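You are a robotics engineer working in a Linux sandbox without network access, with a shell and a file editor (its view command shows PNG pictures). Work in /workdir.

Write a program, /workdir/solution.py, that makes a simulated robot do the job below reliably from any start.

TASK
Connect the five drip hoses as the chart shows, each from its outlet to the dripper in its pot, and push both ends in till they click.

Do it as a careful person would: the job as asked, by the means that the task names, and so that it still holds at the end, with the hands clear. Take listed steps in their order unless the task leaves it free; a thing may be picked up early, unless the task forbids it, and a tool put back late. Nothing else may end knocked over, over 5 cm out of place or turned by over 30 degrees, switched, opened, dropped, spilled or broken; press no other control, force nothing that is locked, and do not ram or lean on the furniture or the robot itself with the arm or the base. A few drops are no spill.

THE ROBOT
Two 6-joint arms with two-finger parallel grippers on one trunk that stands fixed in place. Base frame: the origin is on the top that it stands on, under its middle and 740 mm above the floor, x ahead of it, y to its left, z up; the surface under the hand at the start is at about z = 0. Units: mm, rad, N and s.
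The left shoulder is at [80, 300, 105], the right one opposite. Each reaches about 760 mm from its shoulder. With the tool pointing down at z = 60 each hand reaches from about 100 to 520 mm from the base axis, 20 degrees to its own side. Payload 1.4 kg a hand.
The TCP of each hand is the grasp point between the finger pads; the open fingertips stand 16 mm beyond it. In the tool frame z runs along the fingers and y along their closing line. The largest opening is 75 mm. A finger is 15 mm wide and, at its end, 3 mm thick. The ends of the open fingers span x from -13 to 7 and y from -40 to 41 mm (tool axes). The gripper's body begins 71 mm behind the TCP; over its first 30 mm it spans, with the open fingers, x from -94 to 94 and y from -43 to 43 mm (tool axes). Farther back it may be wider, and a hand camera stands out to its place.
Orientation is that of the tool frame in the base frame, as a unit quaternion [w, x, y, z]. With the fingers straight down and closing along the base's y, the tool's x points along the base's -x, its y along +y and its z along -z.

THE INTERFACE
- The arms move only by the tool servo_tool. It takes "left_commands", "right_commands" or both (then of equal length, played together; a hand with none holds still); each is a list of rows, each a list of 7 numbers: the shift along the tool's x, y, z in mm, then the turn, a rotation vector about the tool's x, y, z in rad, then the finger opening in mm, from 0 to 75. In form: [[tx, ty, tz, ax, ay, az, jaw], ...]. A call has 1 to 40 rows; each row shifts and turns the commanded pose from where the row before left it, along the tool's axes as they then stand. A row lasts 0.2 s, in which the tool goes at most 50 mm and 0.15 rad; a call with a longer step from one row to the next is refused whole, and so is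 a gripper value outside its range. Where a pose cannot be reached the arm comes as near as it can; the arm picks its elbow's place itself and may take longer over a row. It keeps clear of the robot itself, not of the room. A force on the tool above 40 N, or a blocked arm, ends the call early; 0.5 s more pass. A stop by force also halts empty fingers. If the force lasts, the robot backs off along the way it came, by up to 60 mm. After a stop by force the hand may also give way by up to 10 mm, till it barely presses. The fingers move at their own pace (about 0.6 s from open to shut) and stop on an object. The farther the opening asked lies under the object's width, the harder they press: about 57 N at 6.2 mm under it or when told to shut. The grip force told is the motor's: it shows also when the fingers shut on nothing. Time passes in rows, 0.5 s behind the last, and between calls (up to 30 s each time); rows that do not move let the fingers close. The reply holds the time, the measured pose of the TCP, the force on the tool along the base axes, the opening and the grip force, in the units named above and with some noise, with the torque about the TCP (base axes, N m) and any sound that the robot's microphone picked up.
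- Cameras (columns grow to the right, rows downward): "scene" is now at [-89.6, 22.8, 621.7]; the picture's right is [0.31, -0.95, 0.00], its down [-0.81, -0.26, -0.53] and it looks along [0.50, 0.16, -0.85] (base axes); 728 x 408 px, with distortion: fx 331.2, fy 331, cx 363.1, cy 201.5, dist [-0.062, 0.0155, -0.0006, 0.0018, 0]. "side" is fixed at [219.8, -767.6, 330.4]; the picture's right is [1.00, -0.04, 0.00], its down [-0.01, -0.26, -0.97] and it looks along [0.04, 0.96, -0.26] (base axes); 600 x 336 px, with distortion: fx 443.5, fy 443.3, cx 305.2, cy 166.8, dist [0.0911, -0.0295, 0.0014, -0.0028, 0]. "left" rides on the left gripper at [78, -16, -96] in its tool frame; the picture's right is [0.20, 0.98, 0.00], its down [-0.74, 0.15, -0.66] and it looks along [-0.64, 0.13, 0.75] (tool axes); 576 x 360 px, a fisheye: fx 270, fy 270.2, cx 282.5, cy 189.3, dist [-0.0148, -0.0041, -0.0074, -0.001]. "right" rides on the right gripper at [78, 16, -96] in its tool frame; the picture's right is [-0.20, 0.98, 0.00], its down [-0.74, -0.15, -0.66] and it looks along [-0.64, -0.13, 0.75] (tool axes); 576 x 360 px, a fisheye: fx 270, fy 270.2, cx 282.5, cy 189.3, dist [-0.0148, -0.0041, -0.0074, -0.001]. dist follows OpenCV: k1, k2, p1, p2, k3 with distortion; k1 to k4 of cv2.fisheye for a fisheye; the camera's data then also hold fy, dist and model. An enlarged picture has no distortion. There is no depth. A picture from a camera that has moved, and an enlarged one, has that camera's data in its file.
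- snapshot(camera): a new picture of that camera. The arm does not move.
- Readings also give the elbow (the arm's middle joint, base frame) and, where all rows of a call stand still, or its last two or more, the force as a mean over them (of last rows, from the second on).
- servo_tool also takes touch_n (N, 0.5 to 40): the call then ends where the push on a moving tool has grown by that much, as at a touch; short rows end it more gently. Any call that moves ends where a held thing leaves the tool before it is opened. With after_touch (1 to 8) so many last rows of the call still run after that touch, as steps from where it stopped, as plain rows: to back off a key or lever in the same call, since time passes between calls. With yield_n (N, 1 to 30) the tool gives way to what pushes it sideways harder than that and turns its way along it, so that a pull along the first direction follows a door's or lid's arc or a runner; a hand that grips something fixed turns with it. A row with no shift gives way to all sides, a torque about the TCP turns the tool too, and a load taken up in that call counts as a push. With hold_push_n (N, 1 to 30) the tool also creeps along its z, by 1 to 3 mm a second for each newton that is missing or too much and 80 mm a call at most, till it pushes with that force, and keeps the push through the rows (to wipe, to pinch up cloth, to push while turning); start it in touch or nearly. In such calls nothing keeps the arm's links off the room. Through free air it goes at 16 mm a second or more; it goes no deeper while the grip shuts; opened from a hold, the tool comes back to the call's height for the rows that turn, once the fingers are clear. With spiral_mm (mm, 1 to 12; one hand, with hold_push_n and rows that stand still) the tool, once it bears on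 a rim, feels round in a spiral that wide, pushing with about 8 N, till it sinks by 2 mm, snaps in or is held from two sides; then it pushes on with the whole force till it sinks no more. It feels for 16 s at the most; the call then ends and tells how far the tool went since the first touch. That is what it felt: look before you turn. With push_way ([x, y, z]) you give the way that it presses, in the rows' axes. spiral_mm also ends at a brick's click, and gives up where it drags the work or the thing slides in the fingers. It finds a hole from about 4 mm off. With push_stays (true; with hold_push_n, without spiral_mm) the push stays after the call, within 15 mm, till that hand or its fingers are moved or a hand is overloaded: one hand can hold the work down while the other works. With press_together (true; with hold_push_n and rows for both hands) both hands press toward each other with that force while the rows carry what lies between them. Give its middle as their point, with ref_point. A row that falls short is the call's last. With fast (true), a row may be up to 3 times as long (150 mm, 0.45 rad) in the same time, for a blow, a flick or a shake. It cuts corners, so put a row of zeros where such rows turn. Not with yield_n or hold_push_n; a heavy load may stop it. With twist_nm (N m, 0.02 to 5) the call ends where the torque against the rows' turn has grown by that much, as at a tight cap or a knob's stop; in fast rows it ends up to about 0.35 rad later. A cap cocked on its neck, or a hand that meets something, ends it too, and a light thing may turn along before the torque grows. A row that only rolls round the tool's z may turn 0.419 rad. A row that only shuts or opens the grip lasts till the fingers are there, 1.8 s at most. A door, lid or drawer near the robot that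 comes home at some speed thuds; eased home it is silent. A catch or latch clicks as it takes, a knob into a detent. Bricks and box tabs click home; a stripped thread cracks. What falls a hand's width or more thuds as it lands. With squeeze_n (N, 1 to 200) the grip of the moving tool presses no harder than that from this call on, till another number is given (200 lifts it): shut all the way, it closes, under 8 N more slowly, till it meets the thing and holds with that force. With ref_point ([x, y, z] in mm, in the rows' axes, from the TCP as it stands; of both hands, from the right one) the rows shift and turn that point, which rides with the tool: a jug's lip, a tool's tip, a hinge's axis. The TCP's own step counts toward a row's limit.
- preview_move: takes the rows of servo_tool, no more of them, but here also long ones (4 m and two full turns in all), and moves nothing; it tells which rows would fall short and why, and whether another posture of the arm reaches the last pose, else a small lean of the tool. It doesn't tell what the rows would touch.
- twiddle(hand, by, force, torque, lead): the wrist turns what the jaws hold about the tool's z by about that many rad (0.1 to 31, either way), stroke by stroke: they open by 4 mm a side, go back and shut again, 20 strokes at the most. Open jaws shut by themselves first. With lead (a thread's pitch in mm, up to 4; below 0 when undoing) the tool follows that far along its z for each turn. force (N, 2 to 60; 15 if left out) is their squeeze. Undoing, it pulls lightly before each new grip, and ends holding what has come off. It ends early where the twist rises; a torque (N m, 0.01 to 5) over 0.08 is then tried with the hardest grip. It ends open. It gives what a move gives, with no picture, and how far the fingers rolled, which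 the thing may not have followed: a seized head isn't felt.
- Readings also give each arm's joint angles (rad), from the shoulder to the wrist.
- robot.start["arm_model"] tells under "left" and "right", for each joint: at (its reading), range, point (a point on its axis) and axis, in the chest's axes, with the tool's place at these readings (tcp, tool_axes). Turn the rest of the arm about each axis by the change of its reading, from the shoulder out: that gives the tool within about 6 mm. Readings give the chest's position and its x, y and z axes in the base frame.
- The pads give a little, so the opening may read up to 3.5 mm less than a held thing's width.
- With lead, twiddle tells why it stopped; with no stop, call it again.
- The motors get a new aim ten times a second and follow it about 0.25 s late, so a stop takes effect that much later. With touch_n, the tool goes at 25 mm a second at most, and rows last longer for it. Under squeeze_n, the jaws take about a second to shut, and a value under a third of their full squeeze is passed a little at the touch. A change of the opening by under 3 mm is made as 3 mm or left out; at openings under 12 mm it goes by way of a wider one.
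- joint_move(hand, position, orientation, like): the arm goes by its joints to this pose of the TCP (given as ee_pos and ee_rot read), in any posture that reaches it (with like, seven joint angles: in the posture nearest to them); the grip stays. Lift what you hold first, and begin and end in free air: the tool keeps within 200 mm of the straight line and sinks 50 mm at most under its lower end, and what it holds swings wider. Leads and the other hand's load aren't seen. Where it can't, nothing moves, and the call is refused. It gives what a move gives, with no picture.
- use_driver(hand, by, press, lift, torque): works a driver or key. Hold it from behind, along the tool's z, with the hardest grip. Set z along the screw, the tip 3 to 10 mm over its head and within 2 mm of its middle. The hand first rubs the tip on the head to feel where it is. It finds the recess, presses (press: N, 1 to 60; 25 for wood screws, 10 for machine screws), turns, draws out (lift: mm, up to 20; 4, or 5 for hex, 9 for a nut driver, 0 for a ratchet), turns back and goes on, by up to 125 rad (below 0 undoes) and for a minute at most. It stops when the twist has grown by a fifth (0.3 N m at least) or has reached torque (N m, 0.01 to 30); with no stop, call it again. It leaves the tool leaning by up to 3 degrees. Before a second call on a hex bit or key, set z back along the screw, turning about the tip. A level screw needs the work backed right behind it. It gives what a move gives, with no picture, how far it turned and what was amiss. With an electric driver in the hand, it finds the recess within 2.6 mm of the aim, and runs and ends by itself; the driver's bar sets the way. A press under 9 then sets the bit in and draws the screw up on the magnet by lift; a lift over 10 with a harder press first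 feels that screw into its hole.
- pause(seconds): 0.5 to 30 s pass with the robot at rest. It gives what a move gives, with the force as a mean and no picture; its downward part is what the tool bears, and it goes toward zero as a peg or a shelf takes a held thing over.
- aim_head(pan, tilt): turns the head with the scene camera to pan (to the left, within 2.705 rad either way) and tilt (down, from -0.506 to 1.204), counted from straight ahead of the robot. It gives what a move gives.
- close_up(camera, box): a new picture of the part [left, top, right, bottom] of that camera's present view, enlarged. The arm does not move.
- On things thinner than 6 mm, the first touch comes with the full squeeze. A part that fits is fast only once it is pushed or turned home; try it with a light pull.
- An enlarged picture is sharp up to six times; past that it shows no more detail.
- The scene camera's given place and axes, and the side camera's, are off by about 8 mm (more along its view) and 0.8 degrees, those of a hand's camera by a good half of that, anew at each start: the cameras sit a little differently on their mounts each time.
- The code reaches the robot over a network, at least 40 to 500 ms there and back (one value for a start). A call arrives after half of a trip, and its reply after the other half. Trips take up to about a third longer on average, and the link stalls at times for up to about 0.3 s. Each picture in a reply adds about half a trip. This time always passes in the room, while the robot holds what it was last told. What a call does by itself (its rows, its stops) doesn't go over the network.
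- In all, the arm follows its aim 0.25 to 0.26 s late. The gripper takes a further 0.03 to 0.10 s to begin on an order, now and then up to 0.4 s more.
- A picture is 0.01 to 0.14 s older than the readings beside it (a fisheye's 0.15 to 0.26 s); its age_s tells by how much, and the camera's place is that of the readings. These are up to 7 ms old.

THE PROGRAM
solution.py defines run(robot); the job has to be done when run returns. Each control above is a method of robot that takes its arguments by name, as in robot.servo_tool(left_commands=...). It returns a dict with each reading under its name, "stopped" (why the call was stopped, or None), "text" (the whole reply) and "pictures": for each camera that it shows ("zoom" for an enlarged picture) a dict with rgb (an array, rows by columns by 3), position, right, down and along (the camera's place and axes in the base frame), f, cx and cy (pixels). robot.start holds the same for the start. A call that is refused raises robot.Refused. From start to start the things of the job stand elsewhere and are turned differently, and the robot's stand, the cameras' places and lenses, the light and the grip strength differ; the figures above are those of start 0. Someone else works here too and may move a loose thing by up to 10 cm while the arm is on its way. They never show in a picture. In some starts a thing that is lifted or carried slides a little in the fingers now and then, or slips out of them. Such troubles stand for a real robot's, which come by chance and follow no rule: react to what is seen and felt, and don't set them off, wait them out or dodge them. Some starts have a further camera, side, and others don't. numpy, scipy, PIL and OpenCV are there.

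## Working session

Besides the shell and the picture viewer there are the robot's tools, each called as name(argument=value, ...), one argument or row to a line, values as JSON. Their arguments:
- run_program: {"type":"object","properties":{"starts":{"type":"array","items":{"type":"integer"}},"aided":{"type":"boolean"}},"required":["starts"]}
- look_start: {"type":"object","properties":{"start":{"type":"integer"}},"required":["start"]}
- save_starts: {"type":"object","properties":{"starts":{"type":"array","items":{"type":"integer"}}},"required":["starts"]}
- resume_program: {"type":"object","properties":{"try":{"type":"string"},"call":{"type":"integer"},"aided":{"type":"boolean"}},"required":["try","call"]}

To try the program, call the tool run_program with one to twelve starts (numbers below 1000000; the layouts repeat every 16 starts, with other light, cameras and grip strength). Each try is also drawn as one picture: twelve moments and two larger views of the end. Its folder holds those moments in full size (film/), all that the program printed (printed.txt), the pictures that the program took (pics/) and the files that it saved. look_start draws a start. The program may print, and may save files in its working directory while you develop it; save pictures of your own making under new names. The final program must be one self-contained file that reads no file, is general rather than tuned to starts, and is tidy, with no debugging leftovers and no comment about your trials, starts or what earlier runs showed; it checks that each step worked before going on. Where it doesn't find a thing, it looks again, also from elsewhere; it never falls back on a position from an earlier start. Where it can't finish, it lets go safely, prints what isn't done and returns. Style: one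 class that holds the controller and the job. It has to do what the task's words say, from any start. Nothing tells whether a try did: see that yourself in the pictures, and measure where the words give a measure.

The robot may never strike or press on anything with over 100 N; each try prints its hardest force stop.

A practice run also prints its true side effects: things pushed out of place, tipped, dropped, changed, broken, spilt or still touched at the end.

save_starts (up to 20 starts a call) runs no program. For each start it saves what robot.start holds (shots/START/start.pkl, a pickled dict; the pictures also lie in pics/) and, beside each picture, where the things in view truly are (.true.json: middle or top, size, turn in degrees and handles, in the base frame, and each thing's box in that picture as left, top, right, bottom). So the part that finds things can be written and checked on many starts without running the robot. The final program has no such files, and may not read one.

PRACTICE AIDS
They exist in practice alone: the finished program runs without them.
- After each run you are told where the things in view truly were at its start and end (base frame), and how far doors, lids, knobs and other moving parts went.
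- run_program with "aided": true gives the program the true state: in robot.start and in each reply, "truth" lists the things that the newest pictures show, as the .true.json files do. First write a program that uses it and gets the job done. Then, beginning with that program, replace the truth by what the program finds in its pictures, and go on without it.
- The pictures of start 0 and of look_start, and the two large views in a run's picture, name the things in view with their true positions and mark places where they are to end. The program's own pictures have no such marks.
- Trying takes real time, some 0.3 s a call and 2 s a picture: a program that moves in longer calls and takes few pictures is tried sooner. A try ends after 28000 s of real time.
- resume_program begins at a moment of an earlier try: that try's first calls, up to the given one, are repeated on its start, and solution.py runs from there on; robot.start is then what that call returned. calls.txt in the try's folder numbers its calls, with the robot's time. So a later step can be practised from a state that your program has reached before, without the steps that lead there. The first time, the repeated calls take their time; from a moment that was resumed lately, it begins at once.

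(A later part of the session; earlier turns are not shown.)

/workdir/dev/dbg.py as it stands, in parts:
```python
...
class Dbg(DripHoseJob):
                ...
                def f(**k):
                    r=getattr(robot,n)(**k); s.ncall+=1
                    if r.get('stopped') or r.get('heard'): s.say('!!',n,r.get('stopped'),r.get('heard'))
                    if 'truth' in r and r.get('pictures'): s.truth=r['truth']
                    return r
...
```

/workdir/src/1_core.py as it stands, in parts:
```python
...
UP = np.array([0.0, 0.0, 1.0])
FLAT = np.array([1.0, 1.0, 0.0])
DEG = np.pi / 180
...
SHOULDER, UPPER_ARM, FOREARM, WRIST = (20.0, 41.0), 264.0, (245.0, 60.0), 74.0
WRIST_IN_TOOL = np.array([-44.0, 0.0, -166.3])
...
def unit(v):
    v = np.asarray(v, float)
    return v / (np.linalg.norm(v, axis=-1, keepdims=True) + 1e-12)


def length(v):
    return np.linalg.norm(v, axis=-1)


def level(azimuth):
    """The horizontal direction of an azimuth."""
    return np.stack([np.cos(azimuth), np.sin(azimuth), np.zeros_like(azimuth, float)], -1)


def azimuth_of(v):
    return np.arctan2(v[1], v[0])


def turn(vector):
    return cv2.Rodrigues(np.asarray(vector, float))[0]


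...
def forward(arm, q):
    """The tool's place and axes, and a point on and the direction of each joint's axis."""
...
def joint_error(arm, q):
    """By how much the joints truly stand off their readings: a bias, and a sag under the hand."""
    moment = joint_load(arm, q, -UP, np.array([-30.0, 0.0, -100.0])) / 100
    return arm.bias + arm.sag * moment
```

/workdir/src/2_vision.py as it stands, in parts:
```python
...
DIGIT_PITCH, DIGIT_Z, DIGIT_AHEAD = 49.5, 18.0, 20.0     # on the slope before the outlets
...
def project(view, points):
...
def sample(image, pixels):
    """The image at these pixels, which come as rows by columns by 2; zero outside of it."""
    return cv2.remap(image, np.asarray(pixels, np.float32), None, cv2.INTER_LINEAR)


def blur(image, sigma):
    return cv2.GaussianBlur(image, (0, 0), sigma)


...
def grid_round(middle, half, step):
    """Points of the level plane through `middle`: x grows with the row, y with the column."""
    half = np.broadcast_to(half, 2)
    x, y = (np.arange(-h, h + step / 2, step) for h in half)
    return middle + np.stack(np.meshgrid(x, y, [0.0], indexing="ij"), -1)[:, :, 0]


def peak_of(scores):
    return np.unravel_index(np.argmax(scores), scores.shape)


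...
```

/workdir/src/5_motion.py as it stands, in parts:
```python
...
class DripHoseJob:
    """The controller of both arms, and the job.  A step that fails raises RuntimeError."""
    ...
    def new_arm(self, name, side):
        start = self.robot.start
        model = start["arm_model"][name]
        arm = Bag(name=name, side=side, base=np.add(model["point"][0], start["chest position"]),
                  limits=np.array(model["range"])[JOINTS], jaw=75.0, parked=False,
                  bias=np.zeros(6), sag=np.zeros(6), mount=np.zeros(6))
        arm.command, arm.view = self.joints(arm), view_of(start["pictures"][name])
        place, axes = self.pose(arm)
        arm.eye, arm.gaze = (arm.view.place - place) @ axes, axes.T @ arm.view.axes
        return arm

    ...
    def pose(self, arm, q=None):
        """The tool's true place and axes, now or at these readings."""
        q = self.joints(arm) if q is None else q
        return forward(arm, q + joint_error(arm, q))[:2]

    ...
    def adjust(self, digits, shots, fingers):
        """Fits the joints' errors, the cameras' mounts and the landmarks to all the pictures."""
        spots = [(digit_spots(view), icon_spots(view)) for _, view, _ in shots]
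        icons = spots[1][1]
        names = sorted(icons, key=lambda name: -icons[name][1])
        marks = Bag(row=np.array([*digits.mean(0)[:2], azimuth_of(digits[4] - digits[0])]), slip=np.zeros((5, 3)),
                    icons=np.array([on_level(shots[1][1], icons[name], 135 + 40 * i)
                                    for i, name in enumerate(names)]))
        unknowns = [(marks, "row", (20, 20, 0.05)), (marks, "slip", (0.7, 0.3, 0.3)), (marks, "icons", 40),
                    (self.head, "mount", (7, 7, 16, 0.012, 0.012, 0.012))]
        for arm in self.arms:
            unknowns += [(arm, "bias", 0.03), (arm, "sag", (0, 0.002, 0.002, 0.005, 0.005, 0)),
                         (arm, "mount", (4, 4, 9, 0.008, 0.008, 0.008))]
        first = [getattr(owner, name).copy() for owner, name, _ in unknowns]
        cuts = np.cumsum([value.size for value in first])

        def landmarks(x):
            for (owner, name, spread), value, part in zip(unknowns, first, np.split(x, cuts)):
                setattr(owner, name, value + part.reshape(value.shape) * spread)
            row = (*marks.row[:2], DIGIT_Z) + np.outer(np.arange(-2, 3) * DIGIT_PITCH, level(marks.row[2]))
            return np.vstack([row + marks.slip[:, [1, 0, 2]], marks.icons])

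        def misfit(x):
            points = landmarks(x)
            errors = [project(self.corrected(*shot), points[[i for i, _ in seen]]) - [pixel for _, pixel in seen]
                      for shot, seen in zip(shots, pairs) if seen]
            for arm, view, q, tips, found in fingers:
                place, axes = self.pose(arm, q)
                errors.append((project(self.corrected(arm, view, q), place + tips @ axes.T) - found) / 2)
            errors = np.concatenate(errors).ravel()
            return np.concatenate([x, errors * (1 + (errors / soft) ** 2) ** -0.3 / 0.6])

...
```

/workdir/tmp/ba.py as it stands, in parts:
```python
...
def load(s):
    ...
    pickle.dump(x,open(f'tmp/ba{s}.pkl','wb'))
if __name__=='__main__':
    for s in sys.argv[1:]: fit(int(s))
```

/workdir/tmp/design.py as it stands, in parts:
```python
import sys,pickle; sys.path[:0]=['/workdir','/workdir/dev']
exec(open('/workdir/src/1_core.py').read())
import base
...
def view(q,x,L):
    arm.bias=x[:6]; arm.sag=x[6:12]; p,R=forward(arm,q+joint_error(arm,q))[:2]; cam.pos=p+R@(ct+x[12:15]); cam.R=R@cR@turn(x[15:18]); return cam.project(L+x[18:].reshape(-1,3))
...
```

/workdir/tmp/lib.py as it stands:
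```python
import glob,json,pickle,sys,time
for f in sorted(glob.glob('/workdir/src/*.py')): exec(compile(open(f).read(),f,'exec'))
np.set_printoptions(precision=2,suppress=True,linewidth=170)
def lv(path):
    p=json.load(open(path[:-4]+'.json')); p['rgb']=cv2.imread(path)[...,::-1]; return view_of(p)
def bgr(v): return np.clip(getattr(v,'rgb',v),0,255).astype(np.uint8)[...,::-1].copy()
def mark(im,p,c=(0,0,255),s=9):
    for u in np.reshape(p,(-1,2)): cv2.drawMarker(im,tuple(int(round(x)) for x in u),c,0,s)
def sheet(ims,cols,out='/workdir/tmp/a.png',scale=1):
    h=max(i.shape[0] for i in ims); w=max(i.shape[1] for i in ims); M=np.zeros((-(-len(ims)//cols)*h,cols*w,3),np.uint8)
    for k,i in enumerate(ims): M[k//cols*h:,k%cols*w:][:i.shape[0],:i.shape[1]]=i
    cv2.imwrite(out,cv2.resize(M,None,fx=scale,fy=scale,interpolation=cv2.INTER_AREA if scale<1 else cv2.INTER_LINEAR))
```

```bash
cd /workdir && cat >> tmp/lib.py <<'EOF'
import os
def load_run(d):
    S=pickle.load(open(d+'/state.pkl','rb'))
    fs=[f for f in sorted(glob.glob(d+'/pics/*.png')) if '/000_' not in f]
    js=[json.load(open(f[:-4]+'.json')) for f in fs]; k=0
    for s in S['shots']:
        while not(np.allclose(js[k]['position'],s['raw']['place'],atol=.11) and abs(js[k]['f']-s['raw']['focal'][0])<.2 and abs(js[k]['cx']-s['raw']['centre'][0])<.2): k+=1
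        s['file']=fs[k]; k+=1
    return S
def sv(s): return Bag(**{**s['raw'],'place':s['place'],'axes':s['axes'],'rgb':cv2.imread(s['file'])[...,::-1].astype(np.float32)})
def job_of(S):
    class R_: pass
    r=R_(); r.start=pickle.load(open('/workdir/shots/0/start.pkl','rb')); g=DripHoseJob(r)
    for a,b in zip(g.arms,S['arms']): vars(a).update(b)
    g.head.mount=S['head']; g.manifold=S['manifold']; g.pots=S['pots']; g.hoses=S['hoses']; g.white=S['white']; g.chart_x=S['chart_x']; return g
def true_ends(T):
    out=[]
    for t in T:
        if t['name'].endswith('connector'):
            col=t['name'].split()[0]; hs=[x for x in T if x['name']==col+' drip hose']; cc=np.array(t['centre'])
            if not hs: continue
            e=min(hs[0]['corners'],key=lambda k:np.linalg.norm(k-cc)); dd=unit((cc-e)*FLAT); a=np.radians(t['yaw'])
            out.append((col,cc,max([level(a+k*np.pi/2) for k in range(4)],key=lambda v:v@dd)))
    return out
RUNS=['019_start4','020_start17','020_start18','020_start53','020_start90','020_start109','020_start126','022_start35','023_start71','023_start144','023_start156']
EOF
cat > tmp/t.py <<'EOF'
exec(open('/workdir/tmp/lib.py').read())
ims=[]
for r in ('020_start17','023_start144','020_start109','023_start156'):
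    S=load_run('runs/'+r); V=[sv(s) for s in S['shots'] if s['tag']=='table' and s['zoom']]
    g=grid_round(np.array([255,0,6.]),(215,450),1.0)[::-1,::-1]
    im=np.where((g[...,1]>0)[...,None],sample(V[0].rgb,project(V[0],g)),sample(V[1].rgb,project(V[1],g))); im=bgr(im)
    T=[s for s in S['shots'] if s['tag']=='table'][-1]['truth']
    for c,p,d in true_ends(T): mark(im,[450-p[1],470-p[0]],(255,0,255),3)
    ims.append(im)
sheet(ims,2,scale=.9)
print(T[:2])
EOF
python3 tmp/t.py
```

```text
[{'name': 'green drip hose', 'centre': [231.0, 28.0, 3.0], 'corners': [[231.0, -179.0, 6.0], [190.0, 226.0, 6.0], [190.0, 226.0, 6.0], [231.0, -179.0, 6.0]], 'top_z': 6.0}, {'name': 'green hose connector', 'centre': [178.0, 240.0, 6.0], 'size': [12.0, 12.0, 39.0], 'yaw': -141.0, 'tilt': 90, 'foot_top_z': [0.0, 12.0]}]
```

View /workdir/tmp/a.png

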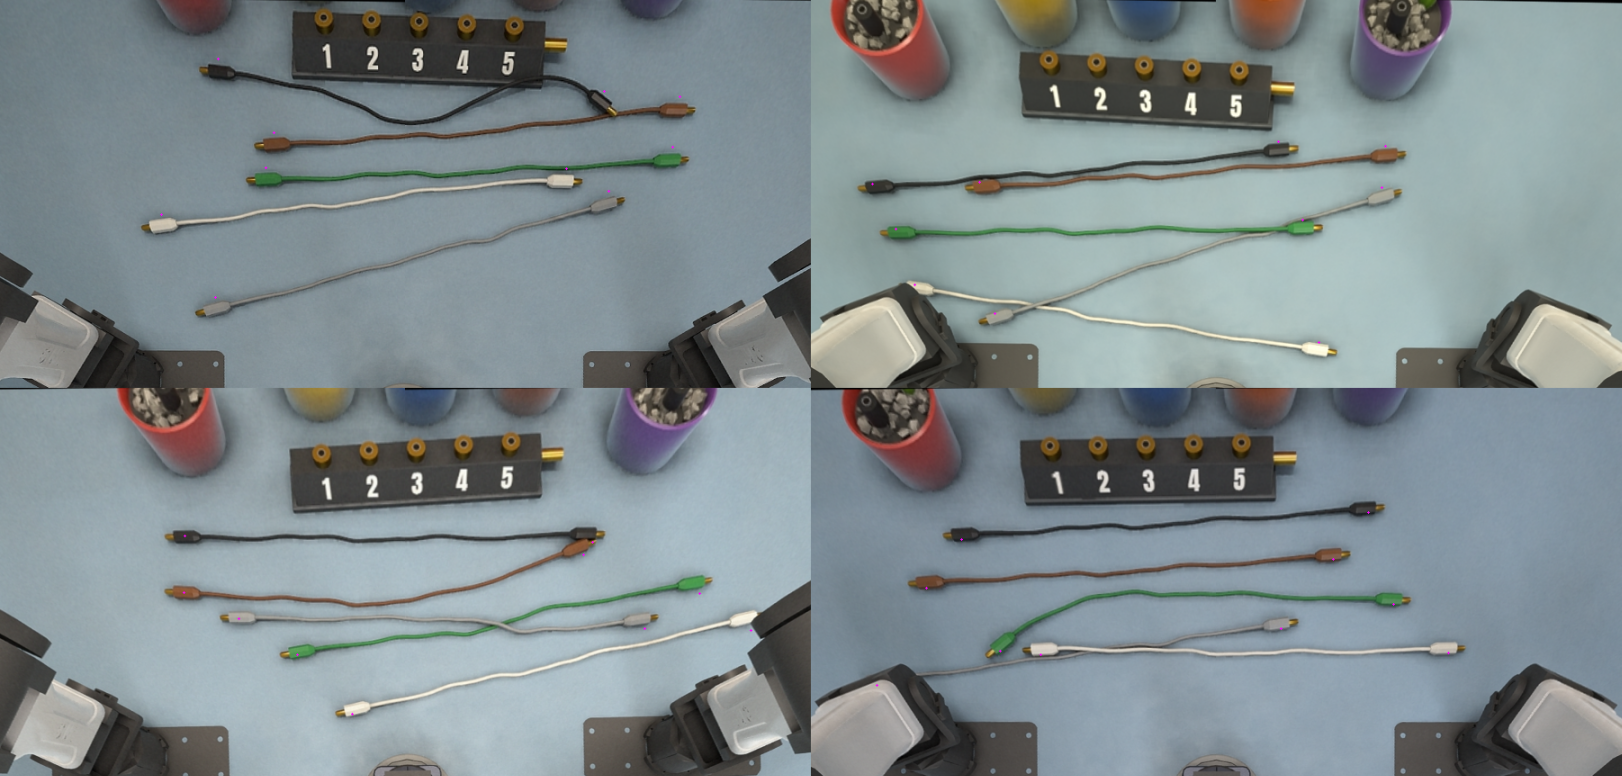

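```bash
cd /workdir && cat > tmp/t.py <<'EOF'
exec(open('/workdir/tmp/lib.py').read())
def rel(view,grid):
    px=project(view,grid); rgb=sample(view.rgb,px); L=np.log(rgb+6)
    small=np.clip(rgb[::4,::4],0,255).astype(np.uint8); bg=cv2.resize(cv2.medianBlur(small,15),rgb.shape[1::-1]).astype(np.float32)
    L=L-np.log(bg+6); return np.dstack([L[...,0]-L[...,2],L[...,1]-(L[...,0]+L[...,2])/2,L.mean(-1)]),np.median(bg.reshape(-1,3),0)
ST={}
for r in RUNS:
    S=load_run('runs/'+r); k=int(r.split('start')[1])%16
    m=[t for f in glob.glob(f'shots/{k}/pics/*.true.json') for t in (lambda j:j if isinstance(j,list) else j['things'])(json.load(open(f))) if t['name']=='drip manifold']
    if m:
        m=m[0]; a=np.radians(m['yaw']); u=level(a); w=np.cross(UP,u); o=np.array(m['centre'])*FLAT-10*u+8.5*w
        print(r,'manifold err',(S['manifold'].place-o)[:2],'yaw err %.1f'%((azimuth_of(S['manifold'].axes[:,0])-a)/DEG))
    T=[s for s in S['shots'] if s['tag']=='table'][-1]['truth']; E=true_ends(T)
    for s in S['shots']:
        if not((s['tag']=='table' and s['zoom']) or s['tag']=='hover'): continue
        v=sv(s); errs=[]
        for c,p,d in E:
            px=project(v,p); h,w=v.rgb.shape[:2]
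            if not(25<px[0]<w-25 and 25<px[1]<h-25) or (s['tag']=='hover' and length((s['tool'][0]-p)*FLAT)>25): continue
            g=grid_round(p,60,1.0); F,bg=rel(v,g); A=blur(np.minimum(length(F*[2,2,1]),.5),.6); n=np.cross(UP,d)
            R=grid_round(np.zeros(3),22,1.0); al,ac=R@d,R@n
            K=((al>-14)&(al<8)&(abs(ac)<5.5))|((al>=8)&(al<18)&(abs(ac)<3)); K=K/K.sum()-((abs(al)<18)&(abs(ac)>8)&(abs(ac)<12))/290.
            sc=cv2.filter2D(A,-1,K); sc[length(g-p)>18]=-9; i=peak_of(sc); e=g[i]-p; errs.append(e[:2])
            al,ac=(g-g[i])@d,(g-g[i])@n; kind='head' if s['tag']=='table' else 'hand'
            ST.setdefault((c,kind),[]).append(np.median(F[(al>-10)&(al<5)&(abs(ac)<3.5)],0)); ST.setdefault(('brass',kind),[]).append(np.median(F[(al>11)&(al<16)&(abs(ac)<1.6)],0))
            ST.setdefault(('table',kind),[]).append(np.log(bg/bg[1]))
        if errs: print('    ',s['cam'],np.median(errs,0),end='')
    print()
for k in sorted(ST): print(k,len(ST[k]),*np.percentile(ST[k],[10,50,90],axis=0))
EOF
python3 tmp/t.py
```

```text
     scene [ -7. -16.]     scene [1. 2.]     left [-3.  0.]     left [-2.  3.]     left [-2. 10.]     right [ 1. -6.]     right [ -1. -11.]     right [4. 1.]
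     scene [-14.   4.]     scene [-15.  -1.]     left [-16.   7.]     left [-12.   6.]     left [-12.   8.]     right [-13.  -3.]     right [-12.  -5.]     right [-11.  -1.]
     scene [-12.   6.]     scene [2. 6.]     left [-16.  -8.]     left [-12.  11.]     left [-9.  7.]     right [ 5. -6.]     right [9. 6.]     right [4. 7.]
     scene [ 4. -1.]     scene [ 5.5 -0.5]     left [ 4. -2.]     left [3. 5.]     left [3. 2.]     right [5. 5.]     right [ 7. -2.]     right [6. 3.]
     scene [-7.  5.]     scene [9. 7.]     left [ 2. -2.]     left [-10.   6.]     left [-8.  9.]     right [10.  5.]     right [12.  2.]     right [9. 8.]
     scene [0. 0.]     scene [9.5 3. ]     left [ 4. -3.]     left [1. 6.]     left [-2.  4.]     right [14.  0.]     right [12.  1.]     right [2. 9.]
     scene [-6.  2.]     scene [-5.  2.]     left [ 1. 17.]     left [-7.  4.]     left [-6.  3.]     right [ 14. -11.]     right [-4.  0.]     right [-4. -2.]
     scene [  1. -17.]     scene [5. 4.]     left [1. 5.]     left [3. 4.]     right [8. 5.]     right [6. 2.]     right [6. 4.]
     scene [ 0. -3.]     scene [-11.  -7.]     left [ 1. -6.]     right [-13.  -6.]     right [-13.  12.]     right [-11. -10.]
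     scene [-4.5 -0.5]     scene [-10.  -2.]     left [-5.  0.]     left [-5.  3.]     left [ 2. 17.]     right [-8. -7.]     right [-12.  13.]
     scene [4.5 1. ]     scene [4. 0.]
('black', 'hand') 14 [ 0.23 -0.03 -0.86] [ 0.26 -0.02 -0.56] [ 0.3  -0.01 -0.44]
('black', 'head') 23 [ 0.08 -0.03 -1.03] [ 0.18 -0.02 -0.91] [ 0.23 -0.02 -0.57]
('brass', 'hand') 57 [ 0.22  0.   -0.51] [ 1.07  0.27 -0.33] [1.37 0.34 0.02]
('brass', 'head') 118 [ 0.13 -0.03 -0.86] [ 1.    0.22 -0.59] [ 1.27  0.32 -0.26]
('brown', 'hand') 8 [ 0.09 -0.06 -0.41] [ 0.67 -0.03 -0.3 ] [ 0.77 -0.   -0.23]
('brown', 'head') 22 [ 0.62 -0.06 -0.7 ] [ 0.74 -0.05 -0.62] [ 0.98 -0.03 -0.4 ]
('green', 'hand') 12 [ 0.15  0.35 -0.43] [ 0.17  0.43 -0.28] [ 0.19  0.48 -0.23]
('green', 'head') 23 [ 0.03  0.09 -0.66] [ 0.08  0.52 -0.58] [ 0.13  0.63 -0.39]
('grey', 'hand') 13 [ 0.15 -0.02 -0.42] [ 0.19 -0.02  0.1 ] [ 0.22 -0.    0.17]
('grey', 'head') 25 [ 0.15 -0.02 -0.23] [ 0.18 -0.02 -0.05] [ 0.2  -0.01  0.02]
('table', 'hand') 57 [-0.17  0.    0.04] [-0.12  0.    0.08] [-0.08  0.    0.12]
('table', 'head') 118 [-0.17  0.    0.02] [-0.12  0.    0.08] [-0.09  0.    0.13]
('white', 'hand') 10 [ 0.29 -0.01  0.36] [ 0.3  -0.01  0.45] [ 0.31 -0.01  0.51]
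('white', 'head') 25 [ 0.21 -0.01  0.24] [ 0.27 -0.01  0.29] [ 0.28 -0.    0.32]
```

```bash
cd /workdir && cat > tmp/t.py <<'EOF'
exec(open('/workdir/tmp/lib.py').read())
np.set_printoptions(precision=1)
import io
src=open('src/5_motion.py').read()
def refit(r,pin,subs=()):
    S=load_run('runs/'+r); m=[t for s in S['shots'] for t in (s['truth'] or []) if t['name']=='drip manifold']
    if not m: return print(r,'none')
    m=m[0]; a=np.radians(m['yaw']); u=level(a); w=np.cross(UP,u); o=np.array(m['centre'])*FLAT-10*u+8.5*w-DIGIT_AHEAD*w
    code=src
    if pin: code=code.replace("row=np.array([*digits.mean(0)[:2], azimuth_of(digits[4] - digits[0])])",f"row=np.array([{o[0]},{o[1]},{a}])").replace("(20, 20, 0.05)","(1.,1.,0.006)")
    for x,y in subs: assert x in code; code=code.replace(x,y)
    code=code.replace("        points = landmarks(x)\n        for arm","        self.cost=(misfit(x)**2).sum(),(x**2).sum(),len(misfit(x))-len(x); self.marks=marks\n        points = landmarks(x)\n        for arm")
    G=dict(globals()); exec(code,G)
    class R_: pass
    rr=R_(); rr.start=pickle.load(open('/workdir/shots/0/start.pkl','rb')); g=G['DripHoseJob'](rr)
    for A,B in zip(g.arms,S['arms']): A.eye,A.gaze=B['eye'],B['gaze']
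    cam={'scene':g.head,'left':g.arms[0],'right':g.arms[1]}
    d,sh,fi=pickle.load(open(f'runs/{r}/adjust.pkl','rb'))
    g.adjust(d,[(cam[n],Bag(**v),q) for n,v,q in sh],[(cam[f[0]],Bag(**f[1]),*f[2:]) for f in fi])
    print(r[4:],'err',(g.manifold.place-o-DIGIT_AHEAD*w)[:2],'cost',np.array(g.cost),'L',g.arms[0].bias/DEG,g.arms[0].sag[1:5]*1000,'R',g.arms[1].bias/DEG,g.arms[1].sag[1:5]*1000,flush=True)
    return g
if __name__=='__main__':
  for r in RUNS[:9]:
    refit(r,0); refit(r,1)
EOF
cp tmp/t.py tmp/refit.py; python3 tmp/t.py
```

```text
start4 err [-3.2  6.2] cost [108.9  36.9 218. ] L [-0.9  0.6  0.1  0.5 -0.3 -6. ] [-0.3  0.2  6.6 -7.3] R [ 2.1  0.8 -0.  -1.2  2.8 -1.2] [-2.1 -0.8  3.5 -2.2]
start4 err [-2.4  4. ] cost [138.6  58.2 218. ] L [-0.8  1.2 -0.5  0.6 -0.3 -6. ] [-1.5  1.1  7.2 -9.1] R [ 1.8  0.5  0.1 -1.2  2.8 -1.2] [-1.3 -0.9  3.4 -2. ]
start17 err [-15.    1.4] cost [108.1  38.2 222. ] L [ 0.6  0.6  0.2  2.4  1.3 -4.7] [-0.6  0.6  7.8 -7.9] R [ 0.1  0.5  0.7  1.7 -0.2 -2.4] [-0.6 -0.2  6.9 -6.6]
start17 err [-10.1   1.3] cost [262.5 154.  222. ] L [ 0.1  1.6 -0.8  2.4  1.4 -4.6] [ -2.7   1.9  10.  -10.7] R [-0.4  1.6 -0.5  1.8 -0.2 -2.4] [ -3.1   1.7   8.2 -11.2]
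start18 err [-6.2  9.4] cost [228.8  43.6 230. ] L [-1.6  0.9  0.7  1.3  1.  -2.3] [ 1.4  1.2  5.2 -0.8] R [ 2.8  0.6  0.3 -2.7  1.7 -0.7] [ 0.9 -1.6  7.2  4.3]
start18 err [-4.2  6.2] cost [325.5 114.  230. ] L [-1.5  1.7 -0.3  1.5  0.9 -2.2] [-1.2  2.8  4.3 -4.9] R [ 2.4  0.2  0.5 -2.6  1.7 -0.5] [ 2.1 -2.4  7.   7.2]
start53 err [ 3.2 -0. ] cost [ 97.6  32.8 228. ] L [-1.4 -0.   0.  -1.1 -2.9 -0.6] [ 2.7 -0.1  6.3 -3.4] R [ 0.5  1.1 -1.3 -0.8  1.5 -0.6] [-0.7  2.1  3.7  4. ]
start53 err [ 2.4 -0.1] cost [104.7  37.8 228. ] L [-1.3 -0.1  0.1 -1.  -2.9 -0.6] [ 2.9 -0.3  6.1 -2.7] R [ 0.6  0.9 -1.1 -0.8  1.5 -0.5] [-0.2  1.8  3.4  5.2]
start90 err [0.1 8.9] cost [200.1  56.1 238. ] L [-3.   0.4 -0.3  2.  -2.1  0.6] [2.4 2.7 1.1 4.2] R [ 1.8 -0.1 -0.3 -2.9 -0.4  2.5] [ 4.4 -1.   2.4  9.8]
start90 err [0.2 6. ] cost [264.7  99.7 238. ] L [-2.7  0.9 -0.7  1.9 -2.1  0.6] [0.9 3.5 1.2 1. ] R [ 1.5 -0.5  0.1 -2.7 -0.5  2.5] [ 5.8 -2.1  2.5 11.2]
start109 err [4.  5.7] cost [ 73.6  26.8 176. ] L [-1.6  0.4 -0.2  0.3 -0.7  0.5] [ 1.6  0.4  4.5 -8. ] R [ 1.3  0.6 -0.9 -2.3  1.  -0.5] [ 1.4  0.2  7.9 -1.2]
start109 err [2.5 3.2] cost [106.6  47.6 176. ] L [-1.3  0.6 -0.5  0.4 -0.8  0.5] [ 1.1  0.7  4.9 -8.1] R [ 1.3 -0.1 -0.2 -2.3  1.  -0.3] [ 3.2 -1.   5.7  0.5]
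start126 err [-8.1  3.6] cost [ 77.7  25.9 226. ] L [-0.4  1.1 -0.7  2.   0.6 -0.3] [-0.7  2.6  2.3 -1.4] R [-0.   0.5 -0.4  1.  -1.1  0.3] [ 1.9  0.7  7.5 -1.6]
start126 err [-5.7  2.2] cost [130.   64.6 226. ] L [-0.5  1.9 -1.5  2.1  0.6 -0.4] [-2.3  3.3  4.7 -5.1] R [-0.4  0.6 -0.6  0.9 -1.1  0.3] [ 1.4  1.1  7.8 -2.5]
start35 err [3.7 3.7] cost [ 74.8  23.1 230. ] L [-0.8 -0.5  0.6 -0.9 -0.7 -0.2] [ 3.4 -1.6  5.7 -0.5] R [ 0.2 -0.1 -0.2 -1.9 -0.6  1.4] [1.7 2.1 1.6 0.7]
start35 err [2.6 2.3] cost [ 91.4  35.8 230. ] L [-0.6 -0.4  0.5 -0.8 -0.7 -0.2] [ 3.2 -1.6  5.8 -0.9] R [ 0.2 -0.6  0.3 -1.9 -0.5  1.4] [3.1 1.3 1.5 2.6]
start71 err [ -6.1 -10. ] cost [100.1  43.1 258. ] L [ 0.8 -0.7  0.5 -1.7 -1.   3.3] [ 4.1  0.2  4.5 -6.9] R [-1.8  0.6 -0.2  2.3  0.3  2.4] [ 1.   0.8  5.8 -1.5]
start71 err [-4.1 -6.5] cost [188.3 100.2 258. ] L [ 0.4 -1.   0.7 -1.5 -0.9  3.2] [ 4.8 -0.5  4.2 -4.1] R [-1.5  1.9 -1.3  2.6  0.3  2.4] [-2.3  2.1  5.9 -5.6]
```

```bash
cd /workdir && cat > tmp/t.py <<'EOF'
exec(open('/workdir/tmp/refit.py').read().split("if __name__")[0])
core=open('src/1_core.py').read()
def forward2(arm,q):
    e=arm.geo
    steps = [(0, 0, 0), (SHOULDER[0]+e[3], e[4], SHOULDER[1]), (0, 0, UPPER_ARM+e[5]),(FOREARM[0]+e[6], 0, FOREARM[1]), (0, 0, -WRIST-e[7]), (0, 0, 0)]
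    own = np.array([(0, 0, -arm.side), (0, 1, 0), (0, 1, 0), (0, 1, 0),(arm.side, 0, 0), (0, 0, arm.side)], float)
    angles = q - np.array([0, 0, 1, 1, 1, 0]) * np.pi / 2
    place, axes = arm.base+e[:3], turn([e[11]/500,e[12]/500,0])
    for step, axis, angle in zip(steps, own, angles):
        place = place + axes @ step; axes = axes @ turn(axis * angle)
    axes = axes * [-1, 1, -1]
    return place - axes @ (WRIST_IN_TOOL+e[8:11]), axes
def subs(sig): return [("bias=np.zeros(6),","geo=np.zeros(13),bias=np.zeros(6),"),("return forward(arm, q + joint_error(arm, q))[:2]","return forward2(arm, q + joint_error(arm, q))"),('unknowns += [(arm, "bias", 0.03),',f'unknowns += [(arm,"geo",np.array({sig})),(arm, "bias", 0.03),')]
for r in RUNS[int(sys.argv[1]):5:2]:
    for sig in ([6,6,6]+[0]*10,[0,0,0,3,3,5,5,3,0,0,0,0,0],[0]*8+[6,6,6,0,0],[0]*11+[8,8]):
        g=refit(r,1,subs(sig)); m=np.array(sig)>0; print('      ',g.arms[0].geo[m],g.arms[1].geo[m])
EOF
(OMP_NUM_THREADS=1 python3 tmp/t.py 1 > tmp/o1.txt 2>&1 & OMP_NUM_THREADS=1 python3 tmp/t.py 2 > tmp/o2.txt 2>&1; wait); cat tmp/o1.txt tmp/o2.txt | cut -c1-200
```

```text
start17 err [-0.8  0.2] cost [ 98.7  43.7 222. ] L [ 0.   0.8  0.3  2.1  1.4 -4.8] [-0.2  1.3  7.3 -7.9] R [-0.1  0.6  0.9  1.4 -0.2 -2.5] [-0.   0.7  6.  -5.4]
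       [11.5 -5.   2.7] [13.4  1.3  2.8]
start17 err [-5.  1.] cost [152.5  75.5 222. ] L [-0.   1.   0.   2.7  1.2 -4.7] [ -0.4   0.    3.1 -13.3] R [-0.6  0.9  0.2  2.4 -0.3 -2.3] [  0.6  -0.6  -0.6 -12.3]
       [ 1.6  2.8  3.9  4.1 -1.7] [ 0.3 -2.1  3.8  6.8 -2.9]
start17 err [-9.2  0.9] cost [240.9 138.8 222. ] L [ 0.   1.6 -1.1  2.5  1.4 -5.1] [-2.7  2.3 12.8 -7.5] R [-0.6  1.7 -0.9  2.  -0.3 -3.2] [-2.9  2.4 10.2 -9.9]
       [-0.4  1.3 -1.1] [-0.6 -2.1 -0.6]
start17 err [-7.8  0.6] cost [210.8 114.3 222. ] L [ 0.2  1.3  1.   0.6  1.5 -4.4] [ -3.3   1.9   7.2 -10.2] R [-0.3  2.2  1.   0.3 -0.2 -2.1] [-4.3  1.8  4.5 -8.2]
       [  2.2 -10.7] [ -3.2 -16.9]
start53 err [ 0.2 -0.2] cost [ 80.1  33.  228. ] L [-1.1  0.4  0.6 -1.9 -2.9 -0.5] [ 1.8 -0.1  5.4 -2.3] R [ 0.6  1.5 -0.5 -1.8  1.5 -0.4] [-1.8  2.1  2.5  4.7]
       [-2.3  2.7  4.5] [-3.8 -0.7  5.1]
start53 err [2.  0.3] cost [ 81.5  41.  228. ] L [-1.6  0.5 -0.1 -1.2 -2.8 -0.7] [ 1.5  0.4  4.4 -0.3] R [ 0.6  0.6 -0.4 -1.   1.5 -0.5] [ 1.1  0.3 -0.   7.3]
       [-0.6 -2.3  0.3 -0.8 -1.2] [ 2.6 -0.1 -1.8  0.3 -4.1]
start53 err [ 2.1 -0.3] cost [ 93.6  37.1 228. ] L [-1.3  0.   0.3 -1.2 -2.9 -0.6] [ 2.8 -0.8  5.3 -6.2] R [ 0.6  1.  -1.  -0.9  1.5 -0.6] [-0.2  1.6  2.4  2.1]
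       [1.  0.1 0.7] [ 1.3 -0.1  0.2]
start53 err [ 3.4 -0.5] cost [ 93.9  41.9 228. ] L [-1.3 -0.   0.6 -1.6 -2.9 -0.6] [ 2.4 -0.4  5.5 -2.1] R [ 0.6  1.  -0.5 -1.5  1.5 -0.5] [-0.6  1.7  2.7  5.7]
       [ 2.9 -5.5] [-0.3 -4.4]
start18 err [-0.2  0.1] cost [198.7  43.  230. ] L [ 0.3  0.8 -0.4  2.5  0.9 -2.4] [ 1.5  1.3  2.2 -0.7] R [ 0.8 -0.2 -0.4 -1.7  1.6 -0.5] [ 2.7 -1.6  7.9  4.2]
       [13.4 -1.3 -5. ] [-5.9  1.3 -6.5]
start18 err [-3.   4.5] cost [270.8  85.1 230. ] L [-1.   0.8  0.8  1.6  0.8 -2. ] [ 2.1  0.5  3.8 -8.1] R [ 2.3  1.2  0.4 -2.9  1.6 -0.2] [-0.7 -2.1  4.1  7.6]
       [-1.6  2.9  5.1  7.5  0.6] [-2.2 -0.9  0.5 -0.9 -1.5]
start18 err [-3.8  5.6] cost [299.  109.2 230. ] L [-1.5  1.9 -1.   1.9  0.8 -2.4] [-2.   3.8  5.5  0.5] R [ 2.3  0.2  0.6 -2.6  1.7 -0.6] [ 2.3 -2.4  6.1  6.6]
       [-1.9  0.1 -2.1] [-3.2  0.9  5.8]
start18 err [-4.4  6.6] cost [280.2 104.5 230. ] L [-1.5  1.9 -1.2  2.5  0.8 -2.2] [-2.1  2.   3.3 -3.4] R [ 2.3  0.3  0.2 -2.4  1.7 -0.5] [ 2.2 -2.2  6.9  5.4]
       [7.6 2.3] [4.2 9.2]
start90 err [-0.2  0. ] cost [159.8  40.9 238. ] L [-0.7  0.6 -1.3  3.  -2.2  0.7] [1.2 2.4 1.4 4.1] R [ 0.3  0.6 -0.5 -3.2 -0.4  2.6] [ 1.6 -1.4  5.2  7. ]
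       [10.1  2.7 -4.5] [-10.5  -5.1  -0.5]
start90 err [-0.4  5.1] cost [229.5  83.2 238. ] L [-2.3  0.5  0.   2.  -2.1  0.7] [2.7 0.9 0.8 2.2] R [ 1.3  0.4 -0.5 -2.9 -0.4  2.6] [ 3.3 -0.6  0.1 14.7]
       [ 0.1  1.7 -1.5  2.4 -3. ] [-4.5  1.8  0.3  1.3 -1.2]
start90 err [-0.2  5.6] cost [251.3  88.4 238. ] L [-2.6  1.1 -1.   2.2 -2.1  0.7] [0.7 3.6 1.7 3.9] R [ 1.3 -0.3  0.3 -2.9 -0.7  2.3] [ 5.8 -2.2  0.8  5.1]
       [ 0.  -0.4 -1. ] [ 0.6 -1.2  2.8]
start90 err [0.6 5.4] cost [212.   93.6 238. ] L [-2.8  0.1 -0.5  2.  -2.1  0.6] [ 1.   2.   3.8 -3. ] R [ 1.4 -0.7 -0.2 -2.4 -0.6  2.6] [ 5.5 -2.3  3.2  9.9]
       [3.2 7. ] [-6.8 -2.1]
```

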